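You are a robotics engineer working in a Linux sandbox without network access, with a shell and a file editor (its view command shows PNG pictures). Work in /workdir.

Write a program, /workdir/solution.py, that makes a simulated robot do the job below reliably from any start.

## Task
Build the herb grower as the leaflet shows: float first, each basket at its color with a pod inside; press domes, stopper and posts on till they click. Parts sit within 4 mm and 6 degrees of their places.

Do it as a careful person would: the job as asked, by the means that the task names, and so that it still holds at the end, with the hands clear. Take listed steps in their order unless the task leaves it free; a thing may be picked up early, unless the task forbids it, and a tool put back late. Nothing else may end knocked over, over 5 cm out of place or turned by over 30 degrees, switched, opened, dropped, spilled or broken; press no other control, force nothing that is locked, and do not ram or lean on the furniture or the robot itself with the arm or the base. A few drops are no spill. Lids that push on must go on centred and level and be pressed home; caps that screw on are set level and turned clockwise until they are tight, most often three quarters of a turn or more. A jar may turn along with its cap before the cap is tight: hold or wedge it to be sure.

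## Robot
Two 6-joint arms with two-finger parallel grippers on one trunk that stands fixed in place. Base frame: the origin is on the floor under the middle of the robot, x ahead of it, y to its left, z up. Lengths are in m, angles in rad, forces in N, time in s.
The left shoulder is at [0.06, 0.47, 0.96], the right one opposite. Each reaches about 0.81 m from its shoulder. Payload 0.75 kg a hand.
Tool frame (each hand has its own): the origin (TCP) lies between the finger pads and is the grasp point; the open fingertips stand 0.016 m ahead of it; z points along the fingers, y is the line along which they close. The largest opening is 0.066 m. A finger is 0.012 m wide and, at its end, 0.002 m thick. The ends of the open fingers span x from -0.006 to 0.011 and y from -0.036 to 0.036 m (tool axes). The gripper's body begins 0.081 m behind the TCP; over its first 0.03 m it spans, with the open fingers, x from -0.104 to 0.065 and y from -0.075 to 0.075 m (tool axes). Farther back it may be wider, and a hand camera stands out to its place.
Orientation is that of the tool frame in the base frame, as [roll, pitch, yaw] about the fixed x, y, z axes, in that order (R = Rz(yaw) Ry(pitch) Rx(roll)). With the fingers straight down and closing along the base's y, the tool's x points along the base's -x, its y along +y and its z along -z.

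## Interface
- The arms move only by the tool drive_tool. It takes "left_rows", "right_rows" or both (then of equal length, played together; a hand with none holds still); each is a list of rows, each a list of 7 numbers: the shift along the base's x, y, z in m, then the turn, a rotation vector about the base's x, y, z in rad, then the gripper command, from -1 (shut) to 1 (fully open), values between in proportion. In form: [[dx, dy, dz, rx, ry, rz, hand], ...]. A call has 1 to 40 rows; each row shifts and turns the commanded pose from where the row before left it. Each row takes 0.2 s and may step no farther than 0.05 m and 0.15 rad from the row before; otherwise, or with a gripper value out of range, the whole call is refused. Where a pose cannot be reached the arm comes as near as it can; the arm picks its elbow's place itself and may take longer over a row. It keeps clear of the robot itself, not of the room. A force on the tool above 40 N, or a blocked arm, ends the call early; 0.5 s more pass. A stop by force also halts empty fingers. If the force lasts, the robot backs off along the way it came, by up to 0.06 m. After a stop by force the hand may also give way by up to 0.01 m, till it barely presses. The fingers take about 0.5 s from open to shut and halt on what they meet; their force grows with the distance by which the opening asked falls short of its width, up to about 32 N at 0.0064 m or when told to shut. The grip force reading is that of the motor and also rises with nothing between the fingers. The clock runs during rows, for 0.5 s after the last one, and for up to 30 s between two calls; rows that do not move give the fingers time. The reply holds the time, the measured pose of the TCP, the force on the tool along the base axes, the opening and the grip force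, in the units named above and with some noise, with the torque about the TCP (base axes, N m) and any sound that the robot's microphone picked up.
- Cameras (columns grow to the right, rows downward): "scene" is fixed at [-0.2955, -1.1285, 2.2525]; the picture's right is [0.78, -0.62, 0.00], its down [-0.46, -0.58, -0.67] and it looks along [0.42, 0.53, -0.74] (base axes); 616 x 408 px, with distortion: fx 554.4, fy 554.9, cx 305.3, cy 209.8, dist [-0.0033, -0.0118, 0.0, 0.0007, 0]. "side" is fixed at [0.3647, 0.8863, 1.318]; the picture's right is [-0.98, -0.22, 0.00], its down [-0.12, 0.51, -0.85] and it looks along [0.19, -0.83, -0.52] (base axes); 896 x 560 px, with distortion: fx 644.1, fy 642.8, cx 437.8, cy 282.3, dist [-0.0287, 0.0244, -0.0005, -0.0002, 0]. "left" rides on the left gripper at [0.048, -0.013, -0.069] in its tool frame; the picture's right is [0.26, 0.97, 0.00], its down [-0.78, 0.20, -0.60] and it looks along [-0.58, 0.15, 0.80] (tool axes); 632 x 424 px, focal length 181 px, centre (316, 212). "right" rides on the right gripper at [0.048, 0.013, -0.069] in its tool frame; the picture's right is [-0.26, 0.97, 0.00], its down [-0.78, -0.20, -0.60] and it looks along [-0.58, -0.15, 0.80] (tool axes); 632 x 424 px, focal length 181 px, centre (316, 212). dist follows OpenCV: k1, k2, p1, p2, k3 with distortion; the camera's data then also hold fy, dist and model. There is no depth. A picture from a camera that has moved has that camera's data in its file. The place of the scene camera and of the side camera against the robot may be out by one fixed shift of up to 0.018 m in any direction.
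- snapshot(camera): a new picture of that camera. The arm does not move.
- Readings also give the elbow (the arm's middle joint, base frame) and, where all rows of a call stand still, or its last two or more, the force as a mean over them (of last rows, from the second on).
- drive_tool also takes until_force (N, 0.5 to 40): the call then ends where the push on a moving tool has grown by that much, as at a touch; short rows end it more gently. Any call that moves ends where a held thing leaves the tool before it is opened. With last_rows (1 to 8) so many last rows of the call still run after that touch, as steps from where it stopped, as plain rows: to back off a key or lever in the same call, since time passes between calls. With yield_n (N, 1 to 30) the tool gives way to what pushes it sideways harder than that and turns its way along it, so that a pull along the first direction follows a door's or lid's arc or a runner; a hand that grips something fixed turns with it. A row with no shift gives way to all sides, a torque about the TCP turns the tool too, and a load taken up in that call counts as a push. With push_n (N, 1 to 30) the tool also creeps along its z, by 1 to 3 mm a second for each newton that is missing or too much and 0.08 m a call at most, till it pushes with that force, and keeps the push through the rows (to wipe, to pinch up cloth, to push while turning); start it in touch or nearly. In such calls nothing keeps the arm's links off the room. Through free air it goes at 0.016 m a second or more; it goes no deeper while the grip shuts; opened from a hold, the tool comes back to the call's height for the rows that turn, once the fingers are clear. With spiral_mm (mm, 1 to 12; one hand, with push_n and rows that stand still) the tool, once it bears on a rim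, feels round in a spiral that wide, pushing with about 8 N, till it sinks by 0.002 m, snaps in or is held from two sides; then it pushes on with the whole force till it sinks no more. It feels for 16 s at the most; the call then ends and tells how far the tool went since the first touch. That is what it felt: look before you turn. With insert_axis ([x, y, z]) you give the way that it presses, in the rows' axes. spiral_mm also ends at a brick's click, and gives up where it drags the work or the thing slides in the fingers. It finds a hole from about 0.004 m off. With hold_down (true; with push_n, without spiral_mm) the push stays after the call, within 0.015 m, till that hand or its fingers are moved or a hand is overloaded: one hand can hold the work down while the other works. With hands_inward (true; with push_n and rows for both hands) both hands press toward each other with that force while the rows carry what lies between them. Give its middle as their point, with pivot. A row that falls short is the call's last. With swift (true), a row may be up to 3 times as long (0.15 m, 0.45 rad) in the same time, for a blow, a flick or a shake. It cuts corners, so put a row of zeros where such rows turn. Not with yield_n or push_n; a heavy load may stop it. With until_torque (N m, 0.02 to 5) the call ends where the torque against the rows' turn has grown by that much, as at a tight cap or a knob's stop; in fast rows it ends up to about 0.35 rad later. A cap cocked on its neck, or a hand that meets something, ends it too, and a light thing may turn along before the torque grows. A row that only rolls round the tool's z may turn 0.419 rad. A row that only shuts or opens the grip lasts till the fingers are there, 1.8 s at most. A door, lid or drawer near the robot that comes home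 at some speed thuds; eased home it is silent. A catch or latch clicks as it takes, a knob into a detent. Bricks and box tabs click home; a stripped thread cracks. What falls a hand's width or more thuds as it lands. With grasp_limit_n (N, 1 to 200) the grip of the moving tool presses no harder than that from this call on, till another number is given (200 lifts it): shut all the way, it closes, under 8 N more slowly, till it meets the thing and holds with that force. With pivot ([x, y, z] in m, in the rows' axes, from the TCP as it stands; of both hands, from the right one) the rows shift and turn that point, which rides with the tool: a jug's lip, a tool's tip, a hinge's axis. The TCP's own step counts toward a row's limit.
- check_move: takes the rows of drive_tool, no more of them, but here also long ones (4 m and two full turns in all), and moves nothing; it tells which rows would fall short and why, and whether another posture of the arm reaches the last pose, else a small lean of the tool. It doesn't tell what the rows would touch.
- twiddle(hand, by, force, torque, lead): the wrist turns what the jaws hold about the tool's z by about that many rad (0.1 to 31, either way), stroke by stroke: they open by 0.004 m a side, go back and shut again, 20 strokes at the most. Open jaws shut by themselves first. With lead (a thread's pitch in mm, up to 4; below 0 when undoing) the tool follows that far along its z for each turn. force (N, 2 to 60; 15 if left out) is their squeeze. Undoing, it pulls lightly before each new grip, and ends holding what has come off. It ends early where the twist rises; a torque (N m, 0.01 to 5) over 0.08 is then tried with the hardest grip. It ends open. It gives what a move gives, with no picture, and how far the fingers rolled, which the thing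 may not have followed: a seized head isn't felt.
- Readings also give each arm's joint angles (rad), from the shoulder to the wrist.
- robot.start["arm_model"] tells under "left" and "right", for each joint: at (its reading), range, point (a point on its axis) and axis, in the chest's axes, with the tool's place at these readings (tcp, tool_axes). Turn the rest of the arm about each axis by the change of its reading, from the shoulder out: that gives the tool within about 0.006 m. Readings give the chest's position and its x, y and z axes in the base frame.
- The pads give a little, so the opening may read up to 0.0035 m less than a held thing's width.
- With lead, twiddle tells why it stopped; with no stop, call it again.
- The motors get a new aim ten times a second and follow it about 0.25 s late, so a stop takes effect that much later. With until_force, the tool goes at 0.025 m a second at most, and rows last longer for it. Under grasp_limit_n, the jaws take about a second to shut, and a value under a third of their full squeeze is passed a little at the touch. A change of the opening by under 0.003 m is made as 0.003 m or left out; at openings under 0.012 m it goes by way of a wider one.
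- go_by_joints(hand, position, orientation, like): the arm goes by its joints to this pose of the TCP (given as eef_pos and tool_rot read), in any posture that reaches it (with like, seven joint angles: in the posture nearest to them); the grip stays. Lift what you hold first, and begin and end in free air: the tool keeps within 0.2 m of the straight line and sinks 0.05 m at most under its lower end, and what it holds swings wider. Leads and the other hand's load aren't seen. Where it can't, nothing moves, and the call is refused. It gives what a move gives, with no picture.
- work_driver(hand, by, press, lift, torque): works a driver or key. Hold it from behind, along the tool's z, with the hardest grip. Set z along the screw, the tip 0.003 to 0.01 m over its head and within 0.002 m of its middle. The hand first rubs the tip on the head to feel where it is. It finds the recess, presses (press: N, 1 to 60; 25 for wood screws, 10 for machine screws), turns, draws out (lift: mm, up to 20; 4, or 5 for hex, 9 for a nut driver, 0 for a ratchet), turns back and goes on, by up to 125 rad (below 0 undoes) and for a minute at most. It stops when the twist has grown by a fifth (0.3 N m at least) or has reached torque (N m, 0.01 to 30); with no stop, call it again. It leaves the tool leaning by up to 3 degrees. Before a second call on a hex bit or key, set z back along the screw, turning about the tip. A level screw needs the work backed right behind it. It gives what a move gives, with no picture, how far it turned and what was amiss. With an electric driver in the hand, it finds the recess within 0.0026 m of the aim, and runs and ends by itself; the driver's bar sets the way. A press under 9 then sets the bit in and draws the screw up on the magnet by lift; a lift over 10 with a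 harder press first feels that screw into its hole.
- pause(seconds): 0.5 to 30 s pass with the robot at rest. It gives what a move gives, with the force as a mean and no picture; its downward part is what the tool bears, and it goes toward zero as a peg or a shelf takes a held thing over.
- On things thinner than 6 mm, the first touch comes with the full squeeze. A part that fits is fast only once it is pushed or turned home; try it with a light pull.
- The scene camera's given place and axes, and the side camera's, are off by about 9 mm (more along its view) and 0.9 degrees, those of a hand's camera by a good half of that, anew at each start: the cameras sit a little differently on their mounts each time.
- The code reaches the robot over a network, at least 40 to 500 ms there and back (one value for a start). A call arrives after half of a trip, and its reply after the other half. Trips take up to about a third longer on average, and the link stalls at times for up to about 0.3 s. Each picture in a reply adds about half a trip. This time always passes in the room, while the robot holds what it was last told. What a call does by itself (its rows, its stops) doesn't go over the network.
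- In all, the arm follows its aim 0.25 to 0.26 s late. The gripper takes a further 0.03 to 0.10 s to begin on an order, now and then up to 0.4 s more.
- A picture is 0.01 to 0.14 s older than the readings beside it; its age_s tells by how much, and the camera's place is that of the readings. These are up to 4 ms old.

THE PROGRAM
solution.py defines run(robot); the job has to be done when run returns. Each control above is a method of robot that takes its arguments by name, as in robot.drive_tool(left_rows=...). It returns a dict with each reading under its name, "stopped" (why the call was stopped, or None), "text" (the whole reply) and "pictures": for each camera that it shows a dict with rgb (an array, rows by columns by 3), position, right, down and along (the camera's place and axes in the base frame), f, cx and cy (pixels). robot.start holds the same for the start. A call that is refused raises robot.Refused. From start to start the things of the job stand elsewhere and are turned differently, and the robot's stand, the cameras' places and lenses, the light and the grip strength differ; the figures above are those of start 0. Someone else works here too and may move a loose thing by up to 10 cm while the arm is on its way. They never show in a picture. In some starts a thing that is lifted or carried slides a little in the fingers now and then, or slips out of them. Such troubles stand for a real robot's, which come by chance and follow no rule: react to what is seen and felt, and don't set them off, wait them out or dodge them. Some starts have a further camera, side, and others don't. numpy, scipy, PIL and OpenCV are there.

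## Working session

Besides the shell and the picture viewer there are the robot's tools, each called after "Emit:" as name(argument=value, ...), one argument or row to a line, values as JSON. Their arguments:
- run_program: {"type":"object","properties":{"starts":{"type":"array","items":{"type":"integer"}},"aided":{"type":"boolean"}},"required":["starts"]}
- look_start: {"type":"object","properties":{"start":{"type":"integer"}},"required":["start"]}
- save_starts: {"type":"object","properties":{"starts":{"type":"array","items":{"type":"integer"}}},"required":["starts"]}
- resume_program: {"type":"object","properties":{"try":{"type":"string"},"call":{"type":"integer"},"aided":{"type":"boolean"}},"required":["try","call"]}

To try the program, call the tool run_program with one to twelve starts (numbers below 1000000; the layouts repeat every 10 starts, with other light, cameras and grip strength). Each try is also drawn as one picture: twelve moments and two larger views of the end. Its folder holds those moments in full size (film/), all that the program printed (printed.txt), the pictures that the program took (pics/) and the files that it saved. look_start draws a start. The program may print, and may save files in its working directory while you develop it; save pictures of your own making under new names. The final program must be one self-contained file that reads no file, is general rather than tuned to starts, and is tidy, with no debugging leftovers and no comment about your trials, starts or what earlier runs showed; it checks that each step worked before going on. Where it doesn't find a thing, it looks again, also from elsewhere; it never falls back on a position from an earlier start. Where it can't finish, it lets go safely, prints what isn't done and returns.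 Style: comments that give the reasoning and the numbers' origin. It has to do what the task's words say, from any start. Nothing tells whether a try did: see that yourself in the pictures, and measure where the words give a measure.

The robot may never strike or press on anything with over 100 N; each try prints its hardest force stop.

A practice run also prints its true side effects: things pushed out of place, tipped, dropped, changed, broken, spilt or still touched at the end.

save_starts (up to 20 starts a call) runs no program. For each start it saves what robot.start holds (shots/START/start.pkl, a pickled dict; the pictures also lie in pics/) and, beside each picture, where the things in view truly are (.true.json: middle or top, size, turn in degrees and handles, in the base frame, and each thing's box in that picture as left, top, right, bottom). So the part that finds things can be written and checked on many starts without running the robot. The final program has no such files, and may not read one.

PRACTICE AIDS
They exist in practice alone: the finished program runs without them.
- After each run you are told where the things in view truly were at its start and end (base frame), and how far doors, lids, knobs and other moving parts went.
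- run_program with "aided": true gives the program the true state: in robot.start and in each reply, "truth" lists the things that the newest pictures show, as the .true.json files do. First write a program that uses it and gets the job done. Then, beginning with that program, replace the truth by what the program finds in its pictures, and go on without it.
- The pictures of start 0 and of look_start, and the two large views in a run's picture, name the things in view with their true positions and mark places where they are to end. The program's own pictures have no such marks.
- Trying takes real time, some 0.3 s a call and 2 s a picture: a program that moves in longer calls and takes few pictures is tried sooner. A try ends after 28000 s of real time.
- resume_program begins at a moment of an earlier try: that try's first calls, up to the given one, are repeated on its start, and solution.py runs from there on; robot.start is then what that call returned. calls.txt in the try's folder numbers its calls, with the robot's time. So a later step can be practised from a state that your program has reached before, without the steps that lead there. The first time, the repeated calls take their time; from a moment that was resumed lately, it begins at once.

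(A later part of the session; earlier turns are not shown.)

```bash
cd /workdir && cat src/j_job.py
```

```text
# ---------------------------------------------------------------- the job

COLOURS = ("green", "purple", "yellow", "red")
REACH = 0.737               # from the shoulder to fingertips on the table, tilted by 45 degrees


class Job:
    def __init__(self, robot):
        self.arms = [Arm(robot, "left"), Arm(robot, "right")]
        self.room = Room()
        self.eyes, self.planner = Eyes(self.room, self.arms), Planner(self.room, self.arms)
        self.hands = Hands(self.room, self.eyes)
        self.trough, self.deck = Thing("trough", TROUGH, ["white"]), Thing("deck", DECK, ["bamboo"])
        self.lamp, self.float = Thing("lamp bar", LAMP, ["white"]), Thing("float", FLOAT, ["cork", "orange"])
        self.stopper = Thing("stopper", STOPPER, ["blue"])
        self.baskets = [Thing(f"{colour} basket", BASKET, [colour]) for colour in COLOURS]
        self.pods = [Thing("pod", POD, ["peat"]) for _ in COLOURS]
        self.domes = [Thing("dome", DOME, ["clear"]) for _ in COLOURS]
        self.posts = [Thing("post", POST) for _ in SOCKETS]
        self.trays = [Thing("small tray", SMALL_TRAY, ["grey", "clear"]), Thing("large tray", LARGE_TRAY, ["grey", "clear", "bamboo"])]
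        self.leaflet = Thing("leaflet", LEAFLET, ["white"])
        self.sockets = [Seat("socket", self.trays[1:], (*socket, PLATE), 17.5, 10) for socket in SOCKETS]
        self.ears = [Seat("post", [self.trough], (x, 0, EAR_TOP - POST_PIN), POST_PIN, 10, clicks=True) for x in (-EAR_X, EAR_X)]
        self.room.stands = self.sockets + self.ears
        self.left_to_do, self.drags = ["everything"], 0

    def take_stock(self):
        """Calibrates the arms and finds all things, the large and plain ones first."""
        eyes, room, views = self.eyes, self.room, []
        for arm in self.arms:
            self.hands.rise(arm, max(1.04 - arm.tcp[2], 0.005))
        kinds = [[thing] for thing in (self.leaflet, self.trough, self.deck, self.lamp, *self.baskets, self.float, self.stopper)]
        kinds += [self.pods, self.trays[:1], self.domes, self.trays[1:], self.posts]
        for _ in range(3):
            views += eyes.survey()
            firmness = calibrate(self.arms, views)
            for k, alike in enumerate(kinds):
                if k == 0 or alike and alike[0].shape is DOME:
                    for arm in self.arms:
                        arm.paints = paints_of([view for view in views if view.arm is arm], self.trays[0])
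                kinds[k] = alike and eyes.locate(alike, self.places_for(alike, views), views)
            if not any(kinds):
                break
        else:
            raise Trouble("these are nowhere to be seen: " + ", ".join(thing.name for alike in kinds for thing in alike))
        recalibrate(self.arms, views, [thing for thing in room.things if thing is not self.leaflet], firmness)
        say('recalibrated', np.array([arm.errors for arm in self.arms]) * 1000)  #dev
        for thing in room.things:
            thing.pose = levelled(thing)
        room.table, room.work = np.mean([tray.pose[2, 3] for tray in self.trays]), [self.trough]
        # The lamp bar looks the same either way round; it is taken to lie as the deck beside it does.
        if self.lamp.pose[:3, 0] @ self.deck.pose[:3, 0] < 0:
            self.lamp.pose = self.lamp.pose @ pose(R=turn(2, np.pi))
        order = eyes.label_colours(self.deck, views, COLOURS)
        self.baskets = [self.baskets[COLOURS.index(colour)] for colour in order]
        note('stock', views[-1], [], room)  #dev

    def places_for(self, alike, views):
        """The large tray is mostly covered and the posts have no colour, so what they are next to leads to them."""
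        shape, tray = alike[0].shape, self.trays[1]
        if shape is LEAFLET:
            return leaflet_guesses(views, self.room.table)
        if shape is POST:
            return [] if tray.pose is None else [socket.pose for socket in self.sockets]
        if shape is LARGE_TRAY:
            return [] if self.deck.pose is None else [self.deck.pose @ pose([0, -0.062, -0.020])]
        return self.eyes.candidates(alike[0], views, *WORK_PLACE, len(alike) + (2 if shape.round else 4))

    def stages(self):
        """The leaflet's steps: for each seat the parts that fit it."""
        trough, deck = [self.trough], [self.deck]
        return [[(Seat("float", trough, (*STEM_HOLE, FLOOR), 34, 7), [self.float])],
                [(Seat("deck", trough, (0, 0, RIM), 28, 4), deck)],
                [(Seat(basket.name, deck, (*hole, PLATE - FLANGE), FLANGE, 6), [basket])
                 for basket, hole in zip(self.baskets, BASKET_HOLES)],
                [(Seat(f"pod in the {basket.name}", [basket], (0, 0, 3), 29, 7, slides=26), self.pods) for basket in self.baskets],
                [(Seat(f"dome on the {basket.name}", [basket], (0, 0, COLLAR), 12, 5, clicks=True), self.domes)
                 for basket in self.baskets],
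                [(Seat("stopper", deck, (*FILL_HOLE, PLATE - PLUG), PLUG, 5.5, clicks=True), [self.stopper])],
                [(ear, self.posts) for ear in self.ears],
                [(Seat("lamp bar", self.posts, (0, 0, POST_SHOULDER), 16.5, 5.5), [self.lamp])]]

    def nearest_arm(self, thing):
        return min(self.arms, key=lambda arm: norm(arm.shoulder - thing.middle) + 0.3 * norm(arm.tcp - thing.middle))

    def place_trough(self):
        """Drags the trough nearer if the deck, a post or the lamp bar would hardly reach it."""
        pin = EAR_TOP - POST_PIN
        loads = [(self.deck, (0, 0, RIM)), (self.lamp, (0, 0, pin + POST_SHOULDER))]
        loads += [(post, (x, 0, pin)) for post, x in zip(self.posts, (-EAR_X, EAR_X))]
        while not self.trough.views:
            self.eyes.inspect(self.trough, self.nearest_arm(self.trough))
            goal = self.planner.better_place(self.trough, [(thing, pose(np.array(point) * MM)) for thing, point in loads])
            if goal is not None and self.drags < 4:
                self.drags, self.trough.views = self.drags + 1, []
                self.hands.drag(self.trough, self.planner.wall_pinch(self.trough, goal), goal)

    def recover(self, thing):
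        """After a mishap the part is looked at anew, and also for whether it has left the hand."""
        thing.views = []
        for arm in self.arms:
            if arm.held:
                arm.ease()
                if arm.opening < 2 * MM:
                    arm.held, thing.askew, thing.rested = None, False, False
                    thing.pose = thing.shape.resting(thing.middle * [1, 1, 0] + self.room.table * UP)
                    self.hands.rise(arm, 0.03)

    def fetch(self, basket):
        """Rolls a basket nearer that lies too far off to be gripped. The float, held by its stem, serves
        as a longer finger."""
        arm = min(self.arms, key=lambda arm: norm(arm.shoulder - basket.middle))
        for _ in range(16):
            holder = next((arm for arm in self.arms if arm.held), None)
            doubt = 0 if basket.views else 0.015
            if norm((basket.middle - arm.shoulder)[:2]) + doubt < REACH or abs(basket.pose[2, 2]) > 0.5:
                return
            try:
                if not holder:
                    self.place_trough()
                if not basket.views:
                    self.eyes.inspect(basket, holder or arm)
                elif not holder and not self.float.views:
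                    self.eyes.inspect(self.float, self.nearest_arm(self.float))
                else:
                    rolled, way = self.planner.rolling(basket, arm)
                    move = self.planner.next_move(self.float, way[0])
                    say('fetch', move.arm.name, bool(holder), move.last, move.cost)  #dev
                    if not holder:
                        self.hands.pick(self.float, move)
                    elif move.last:
                        self.hands.roll(basket, move, rolled, way)
                    else:
                        self.hands.set_down(holder, move.tool, holder.hold)
            except Trouble as trouble:
                say('TROUBLE', trouble)  #dev
                self.recover(self.float)

    def advance(self, thing, seat):
        """One step of the part's way to its seat."""
        holder = next((arm for arm in self.arms if arm.held is thing), None)
        anchor = self.eyes.anchor
        if holder and not anchor.views and not thing.shape.round:
            self.hands.put_back(holder)         # a long part hides too much to search with it in hand
        elif not anchor.views and anchor is self.trough and not holder:
            self.place_trough()
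        elif not anchor.views:
            self.eyes.inspect(anchor, holder or self.nearest_arm(anchor))
        elif holder:
            try:
                move = self.planner.next_move(thing, seat.release)
            except Trouble:
                self.hands.put_back(holder)
                raise
            say('place', thing.name, move.arm.name, move.last, move.cost)  #dev
            self.hands.insert(move, seat) if move.last else self.hands.set_down(holder, move.tool, holder.hold)
        elif not thing.views:
            self.eyes.inspect(thing, self.nearest_arm(thing))
        elif seat.holds(thing):
            self.room.work.append(thing)
        else:
            move = self.planner.pick(thing, seat.release)
            say('pick', thing.name, move.arm.name, move.cost)  #dev
            # A long part will hide its seat, so that is measured first.
            unseen = [base for base in seat.bases if move.last and not thing.shape.round and not base.seen_by(move.arm)]
            if unseen:
                (self.eyes.inspect if unseen[0] is anchor else self.eyes.measure)(unseen[0], move.arm)
            elif not thing.seen_by(move.arm):
                self.eyes.inspect(thing, move.arm)
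            else:
                self.hands.pick(thing, move)

    def secure(self, thing, seat):
        """Presses on a part till it clicks. One that sits well and has stood three hard presses is in."""
        if not self.eyes.anchor.views:
            self.eyes.inspect(self.eyes.anchor, self.nearest_arm(thing))
        move, clicks = self.planner.pushing(thing), [arm.clicks for arm in self.arms]
        if thing.shape is POST:
            self.eyes.measure(thing, move.arm)
            pressed = bool(thing.views) and seat.holds(thing) and self.hands.drive_in(thing, seat, self.planner.pushing(thing))
        else:
            pressed = self.hands.poke(thing, seat, move)
        thing.clicked, thing.presses = clicks != [arm.clicks for arm in self.arms], thing.presses + pressed
        if thing.clicked:
            thing.askew = False
        elif pressed and thing.presses >= 3 and not thing.askew:
            print(f"The {seat.name} sits in its place, but no click was heard.")
        else:
            self.room.work.remove(thing)
            raise Trouble(f"the {thing.name} does not click")

    def mount(self, thing, seat):
        steps = iter(range(80))
        for patience in reversed(range(10)):
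            try:
                while thing not in self.room.work:
                    if next(steps, None) is None:
                        raise Trouble(f"the {thing.name} does not get to its place")
                    self.advance(thing, seat)
                if seat.clicks and not thing.clicked:
                    self.secure(thing, seat)
                return
            except Trouble as trouble:
                say('TROUBLE', trouble)  #dev
                self.recover(thing)
                if not patience:
                    raise

    def centre_lamp(self):
        """The posts have over 4 mm of play at their tops. The deck sits within 1.5 mm of the trough's
        middle and is measured to 0.7 mm, so the bar has to be within 1.8 mm of the deck's."""
        for _ in range(4):
            off = (self.deck.middle - self.lamp.middle) * [1, 1, 0]
            say('lamp off', off * 1000)  #dev
            if norm(off) < 1.8 * MM:
                return
            move = self.planner.next_move(self.lamp, self.lamp.pose)
            with contextlib.suppress(Trouble):
                self.hands.drag(self.lamp, move, shifted(self.lamp.pose, off))
            self.eyes.measure(self.lamp, move.arm)

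    def build(self):
        self.take_stock()
        stages = self.stages()
        stages = [stages[k] for k in globals().get('ONLY', range(8))]  #dev
        self.left_to_do = [seat.name for stage in stages for seat, _ in stage]
        for basket in self.baskets:
            self.fetch(basket)
        for stage in stages:
            while stage:
                # Standing parts go first and near ones before far ones: that makes room round the others.
                seat, thing = min(((seat, thing) for seat, parts in stage for thing in parts if thing not in self.room.work),
                                  key=lambda pair: (lean_of(pair[1].pose) > 0.5) + norm(self.nearest_arm(pair[1]).shoulder - pair[1].middle))
                say('=====', seat.name)  #dev
                if thing.shape is LAMP and (self.posts[1].middle - self.posts[0].middle) @ self.trough.pose[:3, 0] < 0:
                    self.posts.reverse()
                self.mount(thing, seat)
                stage[:] = [entry for entry in stage if entry[0] is not seat]
                self.left_to_do.remove(seat.name)
        self.centre_lamp()

    def clear_away(self):
        for arm in sorted(self.arms, key=lambda arm: not arm.held):
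            try:
                if arm.held:
                    self.hands.put_away(arm)
                self.eyes.park(arm)
            except Trouble as trouble:
                print(f"The {arm.name} hand stays where it is: {trouble}.")


def run(robot):
    robot = Log(robot)  #dev
    job = Job(robot)
    try:
        job.build()
    except Trouble as trouble:
        print(f"Stopped because {trouble}. Not done: {', '.join(job.left_to_do)}.")
    job.clear_away()
```

```bash
cd /workdir && cat src/g_plan.py
```

```text
# ---------------------------------------------------------------- planning

LIFT = 0.055                # a straight lift that frees any part from its rack, cup or socket
CARRY = 0.8                 # the cost of one more pick and place; a tilt of 40 degrees costs 1
SEAT_COUNTS = 2.5           # a tilt weighs more at the seat, where a millimetre matters


def strain(arm, T, lift=LIFT):
    """How awkward tool poses are for the arm, the lift from them included; infinite out of reach.
    With the elbow bent by less than 1 rad, the hand's height begins to scatter from call to call."""
    near = norm(T[..., :3, 3] - HAND * T[..., :3, 2] - arm.shoulder) < norm(UPPER_ARM) + FOREARM
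    slack, elbow, q = np.zeros(near.shape), np.zeros(near.shape), arm.ik(T[near])
    slack[near], elbow[near] = np.minimum(arm.slack(q), arm.slack(arm.ik(shifted(T[near], lift * UP)))), q[:, 2]
    tilt = np.arccos(np.clip(-T[..., 2, 2], -1, 1))
    return np.where(slack > 0, (tilt / (40 * DEG)) ** 2 + 4 * np.maximum(0.15 - slack, 0) + 0.7 * np.maximum(1 - elbow, 0), np.inf)


def tool_poses(shape, poses, grasps):
    """The tool's pose for each pose of a thing, each grasp, and each turn that leaves the thing the same."""
    turns = pose(R=turn(2, HEADINGS if shape.round else [0.0]))
    return np.asarray(poses)[:, None, None] @ (turns @ np.array([grasp.pose for grasp in grasps])[:, None])


class Move:
    """A pick or a placing: the arm, its grasp, the tool's pose, and the cost of the whole route."""

    def __init__(self, arm, grasp, tool, cost, last):
        self.arm, self.grasp, self.tool, self.cost, self.last = arm, grasp, tool, cost, last


class Planner:
    """Neither arm reaches everything, and a grasp that suits a lying part does not suit its seat. So a
    part may be set down on the way and taken anew, also by the other arm."""

    def __init__(self, room, arms):
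        self.room, self.arms, self.chance = room, arms, np.random.default_rng(0)

    @property
    def trays(self):
        return [thing for thing in self.room.things if thing.shape in (SMALL_TRAY, LARGE_TRAY)]

    def on_table(self, points, margin):
        """The table is sure to be under the trays and between them."""
        sides = ConvexHull(np.vstack([carry(tray.pose, tray.shape.skin)[:, :2] for tray in self.trays])).equations
        return (points[..., :2] @ sides[:, :2].T + sides[:, 2]).max(-1) < -margin

    def rests(self, thing):
        """Free, level places for a thing, standing and, unless it stands already, lying."""
        shape, room = thing.shape, self.room
        spots = grid((0.25, -0.6), (0.75, 0.6), room.table, 0.016).reshape(-1, 3)
        spots = spots[self.on_table(spots, 0.005)]
        ways = [] if shape is POST else [(0, 0, 1)]             # a post would topple off its pin
        if lean_of(thing.pose) > 30 * DEG or shape is POST:
            ways += [(lean, yaw, 9) for lean, _ in shape.rests[1:2] if lean < 2 for yaw in HEADINGS[::3]]
        if not shape.round:
            ways = [(0, yaw, 9) for yaw in HEADINGS[::2]]
        poses = []
        for lean, yaw, every in ways:
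            skin = carry(shape.resting(0 * UP, lean, yaw), shape.skin[::len(shape.skin) // 40 + 1])
            foot = spots[::every, None] + (skin + 8 * MM * unit(skin * [1, 1, 0])) * [1, 1, 0]
            on_tray = np.any([tray.distance(foot + 4 * MM * UP) < 0 for tray in self.trays], axis=0)
            level = spots[::every] + 8 * MM * UP * on_tray[:, :1]
            raised = level[:, None] + np.maximum(skin, [-1, -1, 12 * MM])
            free = (on_tray.all(1) | ~on_tray.any(1)) & (room.distance(raised, [thing]).min(1) > 10 * MM)
            poses += [shape.resting(spot, lean, yaw) for spot in level[free]]
        return poses

    def crowding(self, arm, T, opening, thing):
        """How near the open hand comes to other things at tool poses and on its way down to them.
        The fingertips are meant to end close above the support, so they need room only higher up."""
        heights, wanted = np.array([2, 6, 20, LIFT / MM]) * MM, np.array([1, 8, 12, 12]) * MM
        clearance = self.room.clearance(arm, arm.ik(shifted(T[:, None], heights[:, None] * UP)), opening, [thing])
        return np.where(clearance.min(1) > -2.5 * MM, 1.5 * np.maximum(1 - clearance / wanted, 0).max(1), np.inf)

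    def next_move(self, thing, goal):
        """The first move of the cheapest route to the goal: the pick, or if the thing is in a hand, the placing."""
        holder = next((arm for arm in self.arms if arm.held is thing), None)
        grasps = thing.shape.grasps + ([Grasp(inverse(holder.hold), 0, holder.took.grasp.opening)] if holder else [])
        poses = [thing.pose, goal] + self.rests(thing)
        tools = tool_poses(thing.shape, poses, grasps)
        # Costs by place, arm, grasp and turn.
        costs = np.stack([strain(arm, tools) for arm in self.arms], 1) + np.array([grasp.cost for grasp in grasps])[:, None]
        costs[1] *= SEAT_COUNTS
        costs[0] += 0.4 * np.array([not thing.seen_by(arm) for arm in self.arms])[:, None, None]
        costs[np.isnan(costs)] = np.inf
        checked = np.zeros(costs.shape[:3], bool)
        if holder:
            own = self.arms.index(holder), -1
            placing = costs[(slice(None), *own)].copy()
            if np.isinf(placing[1]).all():      # it has shifted in the fingers, and half the lift will have to do
                placing[1] = SEAT_COUNTS * strain(holder, tools[1, -1], LIFT / 2)
            costs[0], costs[:, :, -1], checked[0] = np.inf, np.inf, True
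            costs[(slice(None), *own)], costs[(0, *own)] = placing, 0
            costs[(1, *own)] += np.inf if thing.askew else 0
        # Telling what the hand would touch is slow, so it is done only along the best route so far.
        while True:
            route, total = cheapest(costs.min(-1) + 0.15 * ~checked)
            if not route:
                raise Trouble(f"no arm can take the {thing.name} to its place")
            todo = [step for step in route if not checked[step]]
            if not todo:
                n, a, k = step = route[1 if holder else 0]
                return Move(self.arms[a], grasps[k], tools[n, k, costs[step].argmin()], total, route[1][0] == 1)
            for n, a, k in todo:
                some = np.isfinite(costs[n, a, k])
                costs[n, a, k, some] += self.crowding(self.arms[a], tools[n, k, some], grasps[k].opening, thing)
                checked[n, a, k] = True

    def improvise(self, thing, arm):
        """A pick for a round thing that no usual grasp gets at, by a random search that narrows down on
        the best. The fingers may stand askew to its axis, since they square it as they close."""
        outward = np.arctan2(*(thing.middle - arm.shoulder)[1::-1]) / DEG
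        # A height on the axis, where that lies in the tool frame, heading, tilt, roll, and the opening.
        # The axis stays midway between the fingers, or the first to touch would roll the thing out of reach.
        low = np.array([5, -1, -1.5, 9, outward - 45, 0, -100, 20])
        high = np.array([thing.shape.height / MM - 4, 6, 1.5, 16, outward + 45, 65, 100, 66])
        x = self.chance.uniform(low, high, (20000, 8))
        for narrowing in 0.08 * 0.85 ** np.arange(14):
            x[:, 7] = np.round(x[:, 7] / 3) * 3
            R = tool_axes(x[:, 4] * DEG, x[:, 5] * DEG) @ turn(2, x[:, 6] * DEG)
            T = pose(carry(thing.pose, x[:, :1] * MM * UP) - (R @ x[:, 1:4, None])[..., 0] * MM, R)
            skew, awkward = np.abs(R[:, :, 1] @ thing.pose[:3, 2]), strain(arm, T)
            room = np.full(len(x), -np.inf)
            for opening in np.unique(x[:, 7]):
                some = np.isfinite(awkward) & (skew < 0.45) & (x[:, 7] == opening)
                if some.any():
                    room[some] = np.min([self.room.clearance(arm, arm.ik(shifted(T[some], height * UP)), opening * MM)
                                         for height in (0.5 * MM, 20 * MM)], axis=0) / MM
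            best = np.argsort(awkward + 3 * skew + 0.5 * x[:, 3] - np.minimum(room, 3.5))[:60]
            T, room, opening = T[best[0]], room[best[0]], x[best[0], 7] * MM
            x = np.vstack([x[best], np.repeat(x[best], 25, 0) + self.chance.normal(size=(1500, 8)) * (high - low) * narrowing])
            x = np.clip(x, low, high)
        say('improvise', thing.name, x[0].round(0), round(room, 1))  #dev
        return Move(arm, Grasp(inverse(thing.pose) @ T, None, opening), T, 10, False) if room > -2 else None

    def pick(self, thing, goal):
        try:
            return self.next_move(thing, goal)
        except Trouble:
            if not thing.shape.round:
                raise
        for arm in sorted(self.arms, key=lambda arm: norm(arm.shoulder - thing.middle)):
            move = self.improvise(thing, arm)
            if move:
                return move
        raise Trouble(f"no hand can get at the {thing.name}")

    def rolling(self, basket, arm):
        """A lying basket's pose once it has rolled 60 degrees round its cone's tip toward an arm, and the
        poses of the float that pushes it near its foot: 5 mm above the table, and at first 8 mm away."""
        tip, along = place(basket.pose, CONE_TIP * MM * UP), unit(basket.pose[:3, 2] * [1, 1, 0])
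        side = np.sign(np.cross(along, arm.shoulder - tip)[2])
        turns = pose(tip, turn(2, side * np.linspace(0, 68, 18) * DEG)) @ pose(-tip)
        beside = place(basket.pose, 15 * MM * UP) - side * 34 * MM * np.cross(UP, along)
        return turns[-3] @ basket.pose, pose(place(turns, [*beside[:2], self.room.table + 5 * MM]))

    def pushing(self, thing):
        """The handiest way to press on a thing."""
        pushes = thing.shape.pushes
        tools = tool_poses(thing.shape, [thing.pose], pushes)[0]
        costs = np.array([strain(arm, tools) + 1.5 * norm(arm.tcp - thing.middle) for arm in self.arms])
        for arm, own in zip(self.arms, costs):
            some = np.isfinite(own)
            if some.any():
                own[some] += (self.crowding(arm, tools[some], pushes[0].opening, thing)
                              + 0.03 * np.abs(arm.ik(tools[some]) - arm.q).max(-1))
        a, k, n = np.unravel_index(costs.argmin(), costs.shape)
        if np.isinf(costs[a, k, n]):
            raise Trouble(f"no hand can press on the {thing.name}")
        return Move(self.arms[a], pushes[k], tools[k, n], costs[a, k, n], True)

    def better_place(self, trough, loads):
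        """Where to drag the trough so that the long parts, which stay in one hand, reach it with little
        tilt (the small ones lie between these). Loads are such parts, each with its seat's pose in the
        trough's frame. None if the trough stands well."""
        steps = np.array([(x, y, 0, 0, 0, yaw) for yaw in np.arange(-60, 61, 15) * DEG
                          for x, y, _ in grid((-0.16, -0.16), (0.161, 0.161), 0, 0.02).reshape(-1, 3)])
        effort = 15 * norm(steps[:, :3]) + 1.5 * np.abs(steps[:, 5])
        steps, effort = steps[np.argsort(effort)], np.sort(effort)
        # It needs room all along its way; overhanging the trays' line by 5 cm it still stands safely.
        foot = trough.shape.skin[trough.shape.skin[:, 2] < 5 * MM][::2]
        keep = self.on_table(carry(nudged(trough.pose, steps), foot[::4]), -0.05).all(1)
        for share in (1, 0.75, 0.5, 0.25):
            way = carry(nudged(trough.pose, share * steps[keep]), foot)
            keep[keep] = self.room.distance(way, self.room.work, table=False).min(1) > 0.012 * share
        keep[0] = True
        places, worst = nudged(trough.pose, steps[keep]), 0
        for thing, seat in loads:
            grasps = [grasp for grasp in thing.shape.grasps if grasp.pose[2, 2] < -0.45]
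            tools = tool_poses(thing.shape, [thing.pose, *places @ seat], grasps)
            costs = [strain(arm, tools).min(-1) + [grasp.cost for grasp in grasps] for arm in self.arms]
            worst = np.maximum(worst, np.min([(cost[0] + SEAT_COUNTS * cost[1:]).min(-1) for cost in costs], axis=0))
        best = np.argmin(worst + effort[keep])
        say('pull? worst', worst[0], worst[best], steps[keep][best] * [1000, 1000, 0, 0, 0, 1 / DEG])  #dev
        return places[best] if worst[0] > 3 and best > 0 else None

    def wall_pinch(self, trough, goal):
        """Where to take the trough to drag it to a goal. Pulled at r and moving by v it turns by
        (r x v) / k^2, where k is about 85 mm, the mean reach of its foot; that should be the turn wanted."""
        tools = tool_poses(TROUGH, [trough.pose, goal], TROUGH.grasps)[:, :, 0]
        step, k = gap(trough.pose, goal), 0.085
        astray = np.cross(tools[0, :, :3, 3] - trough.middle, step[:3])[:, 2] - k ** 2 * step[5]
        costs = np.array([strain(arm, tools).sum(0) for arm in self.arms]) + 30 * np.abs(astray) / np.hypot(norm(step[:3]), k * step[5])
        for arm, own in zip(self.arms, costs):
            own[np.abs(np.diff(arm.ik(tools), axis=0)).max((0, 2)) > 2] = np.inf        # the wrist would have to unwind
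            some = np.isfinite(own)
            if some.any():
                own[some] += self.crowding(arm, tools[0, some], TROUGH.grasps[0].opening, trough)
        a, g = np.unravel_index(costs.argmin(), costs.shape)
        if np.isinf(costs[a, g]):
            raise Trouble("no hand reaches the trough")
        say('pinch', self.arms[a].name, costs[a, g], astray[g] / k ** 2 / DEG, TROUGH.grasps[g].pose[:3, 3] * 1000)  #dev
        return Move(self.arms[a], TROUGH.grasps[g], tools[0, g], costs[a, g], False)


def cheapest(costs):
    """The cheapest route from place 0 to place 1 with up to five picks, as the
    (place, arm, grasp) of each pick and placing, and its cost."""
    flat = costs.reshape(len(costs), -1)
    left = np.where(np.arange(len(flat)) == 1, 0, np.inf)
    for _ in range(5):
        left[0] = np.inf
        after = flat + left[:, None]
        before = flat + after.min(0) + CARRY
        left = np.minimum(left, before.min(1))
    route, n = [], 0
    while np.isfinite(left[0]) and left[n] > 0:
        hold = before[n].argmin()
        route += [(m, *np.unravel_index(hold, costs.shape[1:])) for m in (n, after[:, hold].argmin())]
        n = route[-1][0]
    return route, left[0]
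```

```bash
cd /workdir && cat src/i_hands.py
```

```text
# ---------------------------------------------------------------- handling

# Where a small part is tried in turn, in mm beside the measured seat: along the camera's line of
# sight, where pictures tell least, and across it. Aim and move together scatter by about 1 mm.
ASIDE = [(0, 0), (0, 0), (1.5, 0), (-1.5, 0), (0, 1.5), (0, -1.5), (0, 0)]
FIRM = np.arange(6, 40, 5)      # N; push fits take 5 to 45, and the robot stops itself at 40


class Seat:
    """Where a part belongs: a point (mm) of the things that bear it. On its way the part first meets them
    at the height depth; it is in if it stops less than slack above its place. A part that fingers cannot
    follow is let go above its place and slides the rest."""

    def __init__(self, name, bases, point, depth, slack, clicks=False, slides=0):
        self.name, self.bases, self.point = name, bases, np.array(point) * MM
        self.depth, self.slack, self.clicks, self.slides = depth * MM, slack * MM, clicks, slides * MM

    @property
    def pose(self):
        points = [place(base.pose, self.point) for base in self.bases]
        along = points[-1] - points[0] if len(points) > 1 else self.bases[0].pose[:3, 0]
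        return pose(np.mean(points, 0), turn(2, np.arctan2(along[1], along[0])))

    @property
    def release(self):
        return shifted(self.pose, self.slides * UP)

    def holds(self, thing):
        """Whether the part, as last measured, is in. A long part that is not rides up with one side."""
        shape = thing.shape
        point = 0 * UP if shape is POST else shape.middle
        off = place(thing.pose, point) - place(self.pose, point)
        if norm(off) < 0.03: say('seated?', thing.name, off * 1000, lean_of(thing.pose) / DEG, thing.pose[2, :2] * np.ptp(shape.box, axis=0)[:2] * 1000)  #dev
        level = lean_of(thing.pose) < 8 * DEG if shape.round else np.abs(thing.pose[2, :2]) @ np.ptp(shape.box, axis=0)[:2] < self.slack
        highest = self.slack * (0.7 if shape.round and not self.clicks else 1)
        return level and not thing.askew and norm(off[:2]) < 5 * MM and -8 * MM < off[2] < highest


def squared(hold):
    """A round thing's pose in the tool frame after the pads have centred it and turned it square to them."""
    axis = hold[:3, 2]
    pinched = hold[:3, 3] + axis * ((PADS - hold[:3, 3]) @ axis)
    return pose(pinched * [1, 0, 1], spin(np.cross(axis, unit(axis * [1, 0, 1])))) @ pose(-pinched) @ hold


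def aim(arm, goal, near):
    """The tool's pose that puts the held thing at a goal; a round thing keeps the turn it has near there."""
    R = (near @ arm.hold)[:3, :3]
    if arm.held.shape.round:
        goal = pose(goal[:3, 3], spin(np.cross(R[:, 2], goal[:3, 2])) @ R)
    return goal @ inverse(arm.hold)


class Hands:
    def __init__(self, room, eyes):
        self.room, self.eyes = room, eyes

    def rise(self, arm, height=LIFT):
        """Straight up, as far as the arm reaches."""
        path = arm.line(shifted(arm.tool, height * UP))
        path = path[np.cumprod(arm.slack(path) > min(0, arm.slack(arm.q)) - 0.04) > 0]
        return arm.follow(path, pace=0.012, free=False) if len(path) else None

    def take(self, thing, move):
        """Checks from above that the thing is still there, goes down and shuts the fingers on it."""
        arm, grasp = move.arm, move.grasp
        self.eyes.use(arm)
        arm.grip = 2 * grasp.opening / FULL_OPENING - 1
        self.room.travel(arm, shifted(move.tool, LIFT * UP))
        planned, view, thing.views = thing.pose, arm.look(), []
        # Each time this picture disagrees with the earlier ones, they count for less.
        margins = (1, 0.8, 0.4) if thing.shape is POST else (2, 0.8) if thing.shape.round else (1, 0.3)
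        share = self.eyes.confirm(thing, [view], *np.multiply(margins, min(1 + thing.doubts, 4 / margins[0])))
        note('hover', view, [thing], self.room)  #dev
        if share is not None and share <= max(0, usual(thing) - 0.06 * thing.doubts):
            thing.doubts += 1
            raise Trouble(f"the {thing.name} is not where it was")
        loose = thing.shape.round and 30 * DEG < lean_of(thing.pose) < 150 * DEG or not grasp.width
        move.tool = target = thing.pose @ inverse(planned) @ move.tool
        arm.settle(shifted(target, min(LIFT, (thing.shape.radius + thing.middle[2] + 0.018 - target[2, 3])) * UP))
        stop = arm.follow(arm.line(target), pace=0.01, free=False)
        for within in np.linspace(1.8, 3.5, 9) * MM:
            # Near the end of its reach the hand may shift by millimetres as it eases, so that comes before the check.
            stop = stop or arm.ease()
            say('down', gap(arm.tool, target) * 1000, 'tilt', np.degrees(np.arccos(min(1, -target[2, 2]))))  #dev
            # Beside a lying thing the fingertips may meet the table a little early, which does no harm.
            off = norm((target[:3, 3] - arm.tcp) * [1, 1, 0.55 if loose and arm.tcp[2] > target[2, 3] else 1])
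            if stop or off > 9 * MM:
                break
            if off < within:
                arm.shut(thing.shape.squeeze)
                say('shut', thing.name, arm.opening * 1000, (grasp.width or 0) * 1000, arm.reply[arm.name + '_grip_force'], gap(arm.tool, target) * 1000)  #dev
                # The pads give by up to 3.5 mm.
                wider = arm.opening - (grasp.width or min(arm.opening, 2 * thing.shape.box[1, 0]))
                if arm.opening < 2 * MM or wider < -5 * MM:
                    break
                if wider < 3 * MM and (loose or -1 * MM - within < arm.tcp[2] - target[2, 3] < within + 2.7 * MM):
                    hold = inverse(arm.tool) @ thing.pose
                    return squared(hold) if thing.shape.round else hold
                if loose:                   # it may roll away as the fingers open
                    break
                if wider > 3 * MM:          # the fingertips have caught a flange or shoulder just below
                    target = shifted(target, 2 * MM * UP)
                arm.set_opening(grasp.opening)
            stop = arm.follow(arm.line(target), pace=0.004, free=False)
        arm.set_opening(grasp.opening)
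        self.rise(arm)
        raise Trouble(f"the fingers did not close well on the {thing.name}")

    def pick(self, thing, move):
        """Takes and lifts a thing. A short part that was found tipped, or that sits oddly in the fingers,
        may be askew by more than pictures show."""
        arm, shape, tipped = move.arm, thing.shape, 6 * DEG < lean_of(thing.pose) < 60 * DEG
        arm.hold = arm.first_hold = self.take(thing, move)
        arm.held, arm.took = thing, move
        if shape is DOME and self.eyes.anchor.distance(thing.middle[None], 1)[0] < 0.04:
            # Wedged on its basket it would take that along; a small circle lets the deck knock the basket off.
            self.rise(arm, 16 * MM)
            arm.follow(arm.ik(shifted(arm.tool, 6 * MM * turn(2, HEADINGS)[:, :, 0])), pace=0.004, free=False)
        self.rise(arm)
        _, share = self.look_at_hand(arm)
        if not shape.round:
            arm.first_hold = arm.hold
        elif shape is not POST and not thing.rested:
            thing.askew |= tipped or arm.opening > (move.grasp.width or 0) + 1 * MM or share < usual(thing) + 0.03
        say('picked', thing.name, 'askew', thing.askew, tipped, (arm.opening - (move.grasp.width or 0)) * 1000, share)  #dev

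    def look_at_hand(self, arm, *earlier):
        """A picture of the held thing, and the share of its edges that fit there."""
        if arm.opening < 2 * MM:
            raise Trouble(f"the {arm.held.name} has slipped out")
        view = arm.look()
        share = self.eyes.post_in_hand(arm, [*earlier, view]) if arm.held.shape is POST else self.eyes.in_hand(arm, view)
        note('held', view, [arm.held], self.room)  #dev
        return view, share

    def let_go(self, arm):
        arm.ease()
        thing, arm.held, narrow = arm.held, None, arm.opening + 2 * MM
        wide = min(max(arm.took.grasp.opening, arm.opening + 8 * MM), FULL_OPENING)
        for _ in range(3):
            arm.set_opening(wide)
            if arm.opening > wide - 3 * MM:
                break
            # The fingers are inside a basket's mouth, and spread there they would lift it.
            arm.set_opening(min(narrow, arm.opening - 3 * MM))
            self.rise(arm, 6 * MM)
        self.rise(arm)
        return thing

    def drag(self, thing, move, goal):
        arm, step = move.arm, goal @ inverse(thing.pose)
        hold = self.take(thing, move)
        arm.follow(arm.line(step @ arm.tool), pace=0.006, free=False)
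        dragged = arm.tool @ hold
        self.eyes.put(thing, pose([*dragged[:2, 3], thing.pose[2, 3]], turn(2, heading_of(dragged))))
        arm.set_opening(move.grasp.opening)
        self.rise(arm)

    def roll(self, basket, move, rolled, way):
        """Pushes a lying basket along with the part in the hand, slowly enough for it to stop when that does."""
        arm, basket.views = move.arm, []
        self.room.travel(arm, shifted(move.tool, LIFT * UP))
        view = self.look_at_hand(arm)[0]
        note('roll', view, [basket], self.room)  #dev
        if self.eyes.confirm(basket, [view], 2, 0.8) != 0:
            arm.settle(aim(arm, way[0], move.tool), within=1.5 * MM)
            arm.follow(arm.ik(shifted(arm.tool, way[:, :3, 3] - way[0, :3, 3])), pace=0.003, free=False)
            basket.pose = rolled
            self.rise(arm)

    def sink(self, arm, target, heights, short):
        """Lowers the tool to one height over the target after the other, till it stays behind: it has
        touched then, with about 0.7 N for each millimetre. short tells how high it still is."""
        for height in heights:
            # Near full reach a single move may fall short by chance, so an early touch has to be felt twice.
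            for _ in range(2 if height > 0 else 1):
                stop = arm.follow(arm.line(shifted(target, height * UP)), pace=0.004, free=False)
                say('lower', height * 1000, short() * 1000, gap(target, arm.tool) * 1000, arm.reply[arm.name + '_wrist_force'])  #dev
                if stop:
                    return
                if short() < height + (3.5 if height > 0 else 2) * MM:
                    break
            else:
                return

    def set_down(self, arm, tool, hold):
        """Puts the held thing where that tool pose and hold would have it, to be taken anew."""
        goal = tool @ hold
        self.room.travel(arm, shifted(tool, (0.03 if arm.held.shape.round else LIFT) * UP))
        self.look_at_hand(arm)
        target = aim(arm, goal, tool)
        if arm.slack(arm.ik(target)) < -0.03:       # it has swung too far in the fingers to be righted here
            target = tool
        arm.settle(shifted(target, 0.022 * UP), tries=1)
        self.sink(arm, target, np.array([3, -2.5, -6, -10]) * MM, lambda: arm.tcp[2] - target[2, 3])
        say('set down', gap(target, arm.tool) * 1000, goal[:3, 3] * 1000)  #dev
        thing = self.let_go(arm)
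        thing.askew, thing.rested = False, True
        thing.pose = shifted(goal, (thing.pose[:3, 3] - goal[:3, 3]) * [1, 1, 0])
        view = arm.look()
        if self.eyes.confirm(thing, [view], 2.5, 1) and lean_of(goal) < 1 * DEG:
            thing.views = [view]
        note('set down', view, [thing], self.room)  #dev

    def put_back(self, arm):
        hold = inverse(arm.took.grasp.pose)
        for seat in self.room.stands:
            if arm.held.shape is POST and seat.holds(arm.held.at(arm.took.tool @ hold)):
                return self.insert(arm.took, seat)
        self.set_down(arm, arm.took.tool, hold)

    def put_away(self, arm):
        """Frees the hand in any case: if the part cannot go back, it goes down where it is."""
        try:
            self.put_back(arm)
        except Trouble:
            if arm.opening > 2 * MM:
                height = carry(arm.held.pose, arm.held.shape.skin)[:, 2].min() - self.room.table
                target = shifted(arm.tool, -height * UP)
                self.sink(arm, target, np.arange(height, -0.01, -0.008), lambda: arm.tcp[2] - target[2, 3])
            self.let_go(arm)

    def vantage(self, arm, tool, seat, earlier):
        """A pose near the seat from which the held thing and the fingers hide little of it, and which
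        differs from the earlier ones."""
        shifts = np.array([r * turn(2, heading)[:, 0] + (seat.depth + height) * UP for r, height in (
            (0.02, 0.02), (0.04, 0.02), (0.07, 0.03), (0.1, 0.06)) for heading in HEADINGS[::2]] + [(seat.depth + 0.02) * UP])
        T = shifted(tool, shifts)
        score = (100 * np.minimum(self.room.clearance(arm, arm.ik(T), arm.opening, loaded=True) - 0.01, 0)
                 + 100 * np.minimum(arm.slack(arm.ik(T)), 0) - 8 * norm(shifts[:, :2]))
        entry, near = seat.release[:3, 3] + seat.depth * UP, 0.02 if arm.held.shape.round else 0.15
        for k in np.flatnonzero(score > score.max() - 3):
            shown = sum((1 / (1 + (norm(self.room.in_sight(arm, T[k], base) - entry) / near) ** 4)).sum()
                        for base in (seat.bases if arm.held.shape is not LAMP else [self.eyes.anchor]))
            score[k] += np.log(1 + shown) - 0.4 * sum(norm(T[k, :3, 3] - view.tool[:3, 3]) < 0.02 for view in earlier)
        return T[score.argmax()]

    def backdrop(self, arm, tool):
        """A picture of the held post against the bare deck, or else a tray. Against the table its foot is lost."""
        shifts = np.array([r * turn(2, heading)[:, 0] + height * UP
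                           for r in np.arange(0, 0.25, 0.03) for heading in HEADINGS for height in (0.04, 0.07, 0.1)])
        T = shifted(tool, shifts)
        eye = place(T, arm.stated_mount[:3, 3])[:, None]
        rays = carry(T @ arm.hold, [10 * MM * turn(2, a)[:, 0] + h * UP for a in HEADINGS[::3] for h in (0, 0.03)]) - eye
        score = (100 * np.minimum(self.room.clearance(arm, arm.ik(T), arm.opening, loaded=True) - 0.014, 0)
                 + 100 * np.minimum(arm.slack(arm.ik(T)) - 0.02, 0) - 2 * norm(shifts))
        for thing in self.room.things:
            if thing.shape in (DECK, SMALL_TRAY, LARGE_TRAY):
                behind = eye + rays * (thing.pose[2, 3] + PLATE * MM - eye[..., 2:]) / rays[..., 2:]
                bare = (thing.distance(behind - 2 * MM * UP) < 0) & (self.room.distance(behind + 8 * MM * UP) > 6 * MM)
                score += bare.mean(1) * (1 if thing.shape is DECK else 0.6)
        self.room.travel(arm, T[score.argmax()])
        view = arm.look()
        note('backdrop', view, [arm.held], self.room)  #dev
        return view

    def line_up(self, arm, tool, seat, views):
        """Measures the held thing and its seat in one picture, so that the camera's errors drop out."""
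        earlier = [self.backdrop(arm, tool)] if arm.held.shape is POST else []
        self.room.travel(arm, self.vantage(arm, tool, seat, views))
        view, _ = self.look_at_hand(arm, *earlier)
        self.eyes.follow_work([view])
        for base in seat.bases:
            if base is not self.eyes.anchor and arm.held.shape.round and self.eyes.confirm(base, [view], 1.2, 0.5) == 0:
                self.eyes.anchor.views = []
                raise Trouble(f"the {base.name} is not in its place")
        note('line up', view, [arm.held, self.eyes.anchor] + seat.bases, self.room)  #dev
        return view

    def insert(self, move, seat):
        """Lowers the held part into its seat. If it lands on the rim, it is lifted and tried a little aside."""
        arm, tool, views = move.arm, move.tool, []
        thing, clicks = arm.held, arm.clicks
        for aside in ASIDE[:{DECK: 1, LAMP: 2}.get(thing.shape)]:         # a miss loosens the hold on a long part
            views.append(self.line_up(arm, tool, seat, views))
            tool = aim(arm, seat.release, tool)
            across = unit(tool[:3, 1] * [1, 1, 0])
            target = shifted(tool, (aside[0] * np.cross(across, UP) + aside[1] * across) * MM)
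            above = shifted(target, (seat.depth + 6 * MM) * UP)
            self.room.travel(arm, above)
            arm.settle(above, within=0.7 * MM)
            say('above', aside, gap(target, arm.tool) * 1000, 'tilt', np.degrees(np.arccos(-target[2, 2])))  #dev
            if self.lower(arm, target, seat) or arm.clicks > clicks or thing.shape is POST and self.stuck(arm):
                break
            self.rise(arm, max(5 * MM, above[2, 3] + 5 * MM - arm.tcp[2]))
        else:
            # Either the part or its seat is not where it seems, so both are measured anew.
            thing.askew = thing.shape is not POST
            for base in seat.bases + [self.eyes.anchor]:
                base.views = []
            raise Trouble(f"the {thing.name} does not go in")
        if thing.shape is LAMP:
            # The posts have 3 mm of play at their tops, so the bar is drawn over the middle of the deck.
            arm.follow(arm.line(shifted(arm.tool, (self.eyes.anchor.middle - thing.middle) * [1, 1, 0])), pace=0.004, free=False)
            for post in seat.bases:
                post.pose = pose(post.pose[:3, 3])
        self.let_go(arm)
        thing.pose, thing.clicked, thing.rested = seat.pose, arm.clicks > clicks, False
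        if seat.clicks:
            self.room.work.append(thing)
        else:
            self.eyes.measure(thing, arm)

    def stuck(self, arm):
        """Whether the held post is wedged in its seat. Lifting by 12 mm pulls with 8 N, too little to tip the trough."""
        low = arm.tcp[2]
        self.rise(arm, 12 * MM)
        say('stuck?', (arm.tcp[2] - low) * 1000)  #dev
        return arm.tcp[2] - low < 5 * MM

    def lower(self, arm, target, seat):
        """Whether the part went in."""
        shape, goal = arm.held.shape, target @ arm.hold
        # A long part that catches with one end tips, so both ends count.
        ends = np.array([[-1, 0, 0], [1, 0, 0]]) * shape.box[1, 0] * (not shape.round)

        def short():
            return (carry(arm.tool @ arm.hold, ends) - carry(goal, ends))[:, 2].max()

        first = seat.depth - 6 * MM
        heights = np.linspace(first, -3 * MM, int((first + 3 * MM) / ((5 if shape is DOME else 10) * MM)) + 2)
        self.sink(arm, target, [first, 0] if seat.slides else [*heights, -6 * MM], short)
        # A deck that rides on its 6 mm lip hardly shows it; higher up it has met the float's stem, which only gives way.
        for low, high, radius in {DECK: [(-9, 7.5, 4), (2, 7.5, 4)], LAMP: [(seat.slack / MM, 25, 5)] * 4}.get(shape, []):
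            if low < short() / MM < high:
                self.rub(arm, target, radius * MM)
                self.sink(arm, target, [-4 * MM], short)
        if not shape.round and self.look_at_hand(arm)[1] < 0.7 and shape is DECK:
            return False                    # it has twisted in the fingers; otherwise 0.9 of its edges show
        # Through the grip alone a part takes 0.45 of the squeeze; then the fingers just slide.
        touch = short()
        if seat.clicks and touch < seat.slack + 2 * MM:
            self.bear(arm, arm.hold[:3, 3], np.linspace(0, 0.45 * shape.squeeze, 4)[1:])
        say('short', short() * 1000, gap(target, arm.tool) * 1000)  #dev
        # A cap that has missed lets the hand skid aside. A post leans with the hand, but beside its ear it meets nothing.
        missed = touch < -2 * MM if shape is POST else norm(gap(target, arm.tool)[:2]) > 6 * MM
        return short() < seat.slack and not (seat.clicks and missed)

    def rub(self, arm, target, radius):
        """Slides a long part round in a widening spiral, so that one side after the other drops in. The joints
        are so soft that their commands must also run ahead by the part's friction, 1.2 N under a push of 1.4 N."""
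        phase = np.linspace(0, 1, 73)[1:]
        size = np.minimum(0.3 + phase, 6 * (1 - phase)).clip(0, 1)
        way = size[:, None] * turn(2, 6 * np.pi * phase)[:, :, 0]
        wag = 0.8 * DEG * size * np.sin(10 * np.pi * phase)
        q = arm.ik(nudged(shifted(target, (arm.tcp[2] - target[2, 3] - 2 * MM) * UP), np.c_[radius * way, wag[:, None] * UP]))
        arm.follow(q + arm.give(q, 1.2 * way - 1.4 * UP), pace=0.004, free=False)
        say('rub', gap(target, arm.tool) * 1000)  #dev

    def bear(self, arm, at, forces):
        """Presses harder and harder till it clicks."""
        over, clicks = arm.tool, arm.clicks
        for force in forces:
            stop = arm.press(over, force, at)
            say('press', force, gap(over, arm.tool) * 1000, arm.reply[arm.name + '_wrist_force'], arm.opening * 1000)  #dev
            # Bare fingertips that drift aside are about to skid off.
            drift = arm.tcp - over[:3, 3]
            if stop or arm.clicks > clicks or norm(drift) > 12 * MM or not arm.held and norm(drift[:2]) > 4.5 * MM:
                break
        arm.ease()

    def poke(self, thing, seat, move):
        """Presses with shut fingers on a part that has not clicked. Returns whether it sat well enough for that."""
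        arm, planned, clicks = move.arm, thing.pose, move.arm.clicks
        self.eyes.use(arm)
        arm.grip = -1.0
        self.room.travel(arm, shifted(move.tool, 0.035 * UP))
        view = arm.look()
        self.eyes.follow_work([view])
        note('push', view, [thing, self.eyes.anchor], self.room)  #dev
        target = thing.pose @ inverse(planned) @ move.tool
        arm.settle(shifted(target, (seat.depth + 4 * MM) * UP))
        self.sink(arm, target, np.array([3, -3, -6]) * MM, lambda: arm.tcp[2] - target[2, 3])
        # Higher up it is cocked on the rim, and lower down the fingers have missed it.
        high = arm.tcp[2] - target[2, 3]
        sits = -4 * MM < high < 7 * MM
        if sits and arm.clicks == clicks:
            # One that may be cocked gets only the first two pushes, or it would spring off.
            self.bear(arm, place(inverse(target) @ thing.pose, thing.shape.height * UP), FIRM if high < 3.5 * MM else FIRM[:2])
        # Unless it has clicked, it is set anew if it stays high, as a wedged one does by 5 mm, or after two presses.
        thing.askew = not sits or arm.tcp[2] - target[2, 3] > 2.5 * MM or thing.presses == 1
        say('pushed', thing.name, gap(target, arm.tool) * 1000)  #dev
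        self.rise(arm, 0.035)
        return sits

    def drive_in(self, post, seat, move):
        """Takes a post that has not clicked by its top pin, sets it upright and presses on its shoulder."""
        arm = move.arm
        arm.hold = arm.first_hold = self.take(post, move)
        arm.held, arm.took = post, move
        upright = aim(arm, seat.pose, arm.tool)
        arm.follow(arm.line(shifted(upright, (arm.tcp[2] - upright[2, 3]) * UP)), pace=0.004, free=False)
        self.bear(arm, PADS, FIRM)
        say('pushed', post.name, gap(upright, arm.tool) * 1000)  #dev
        self.let_go(arm)
        post.pose = seat.pose
        return True
```

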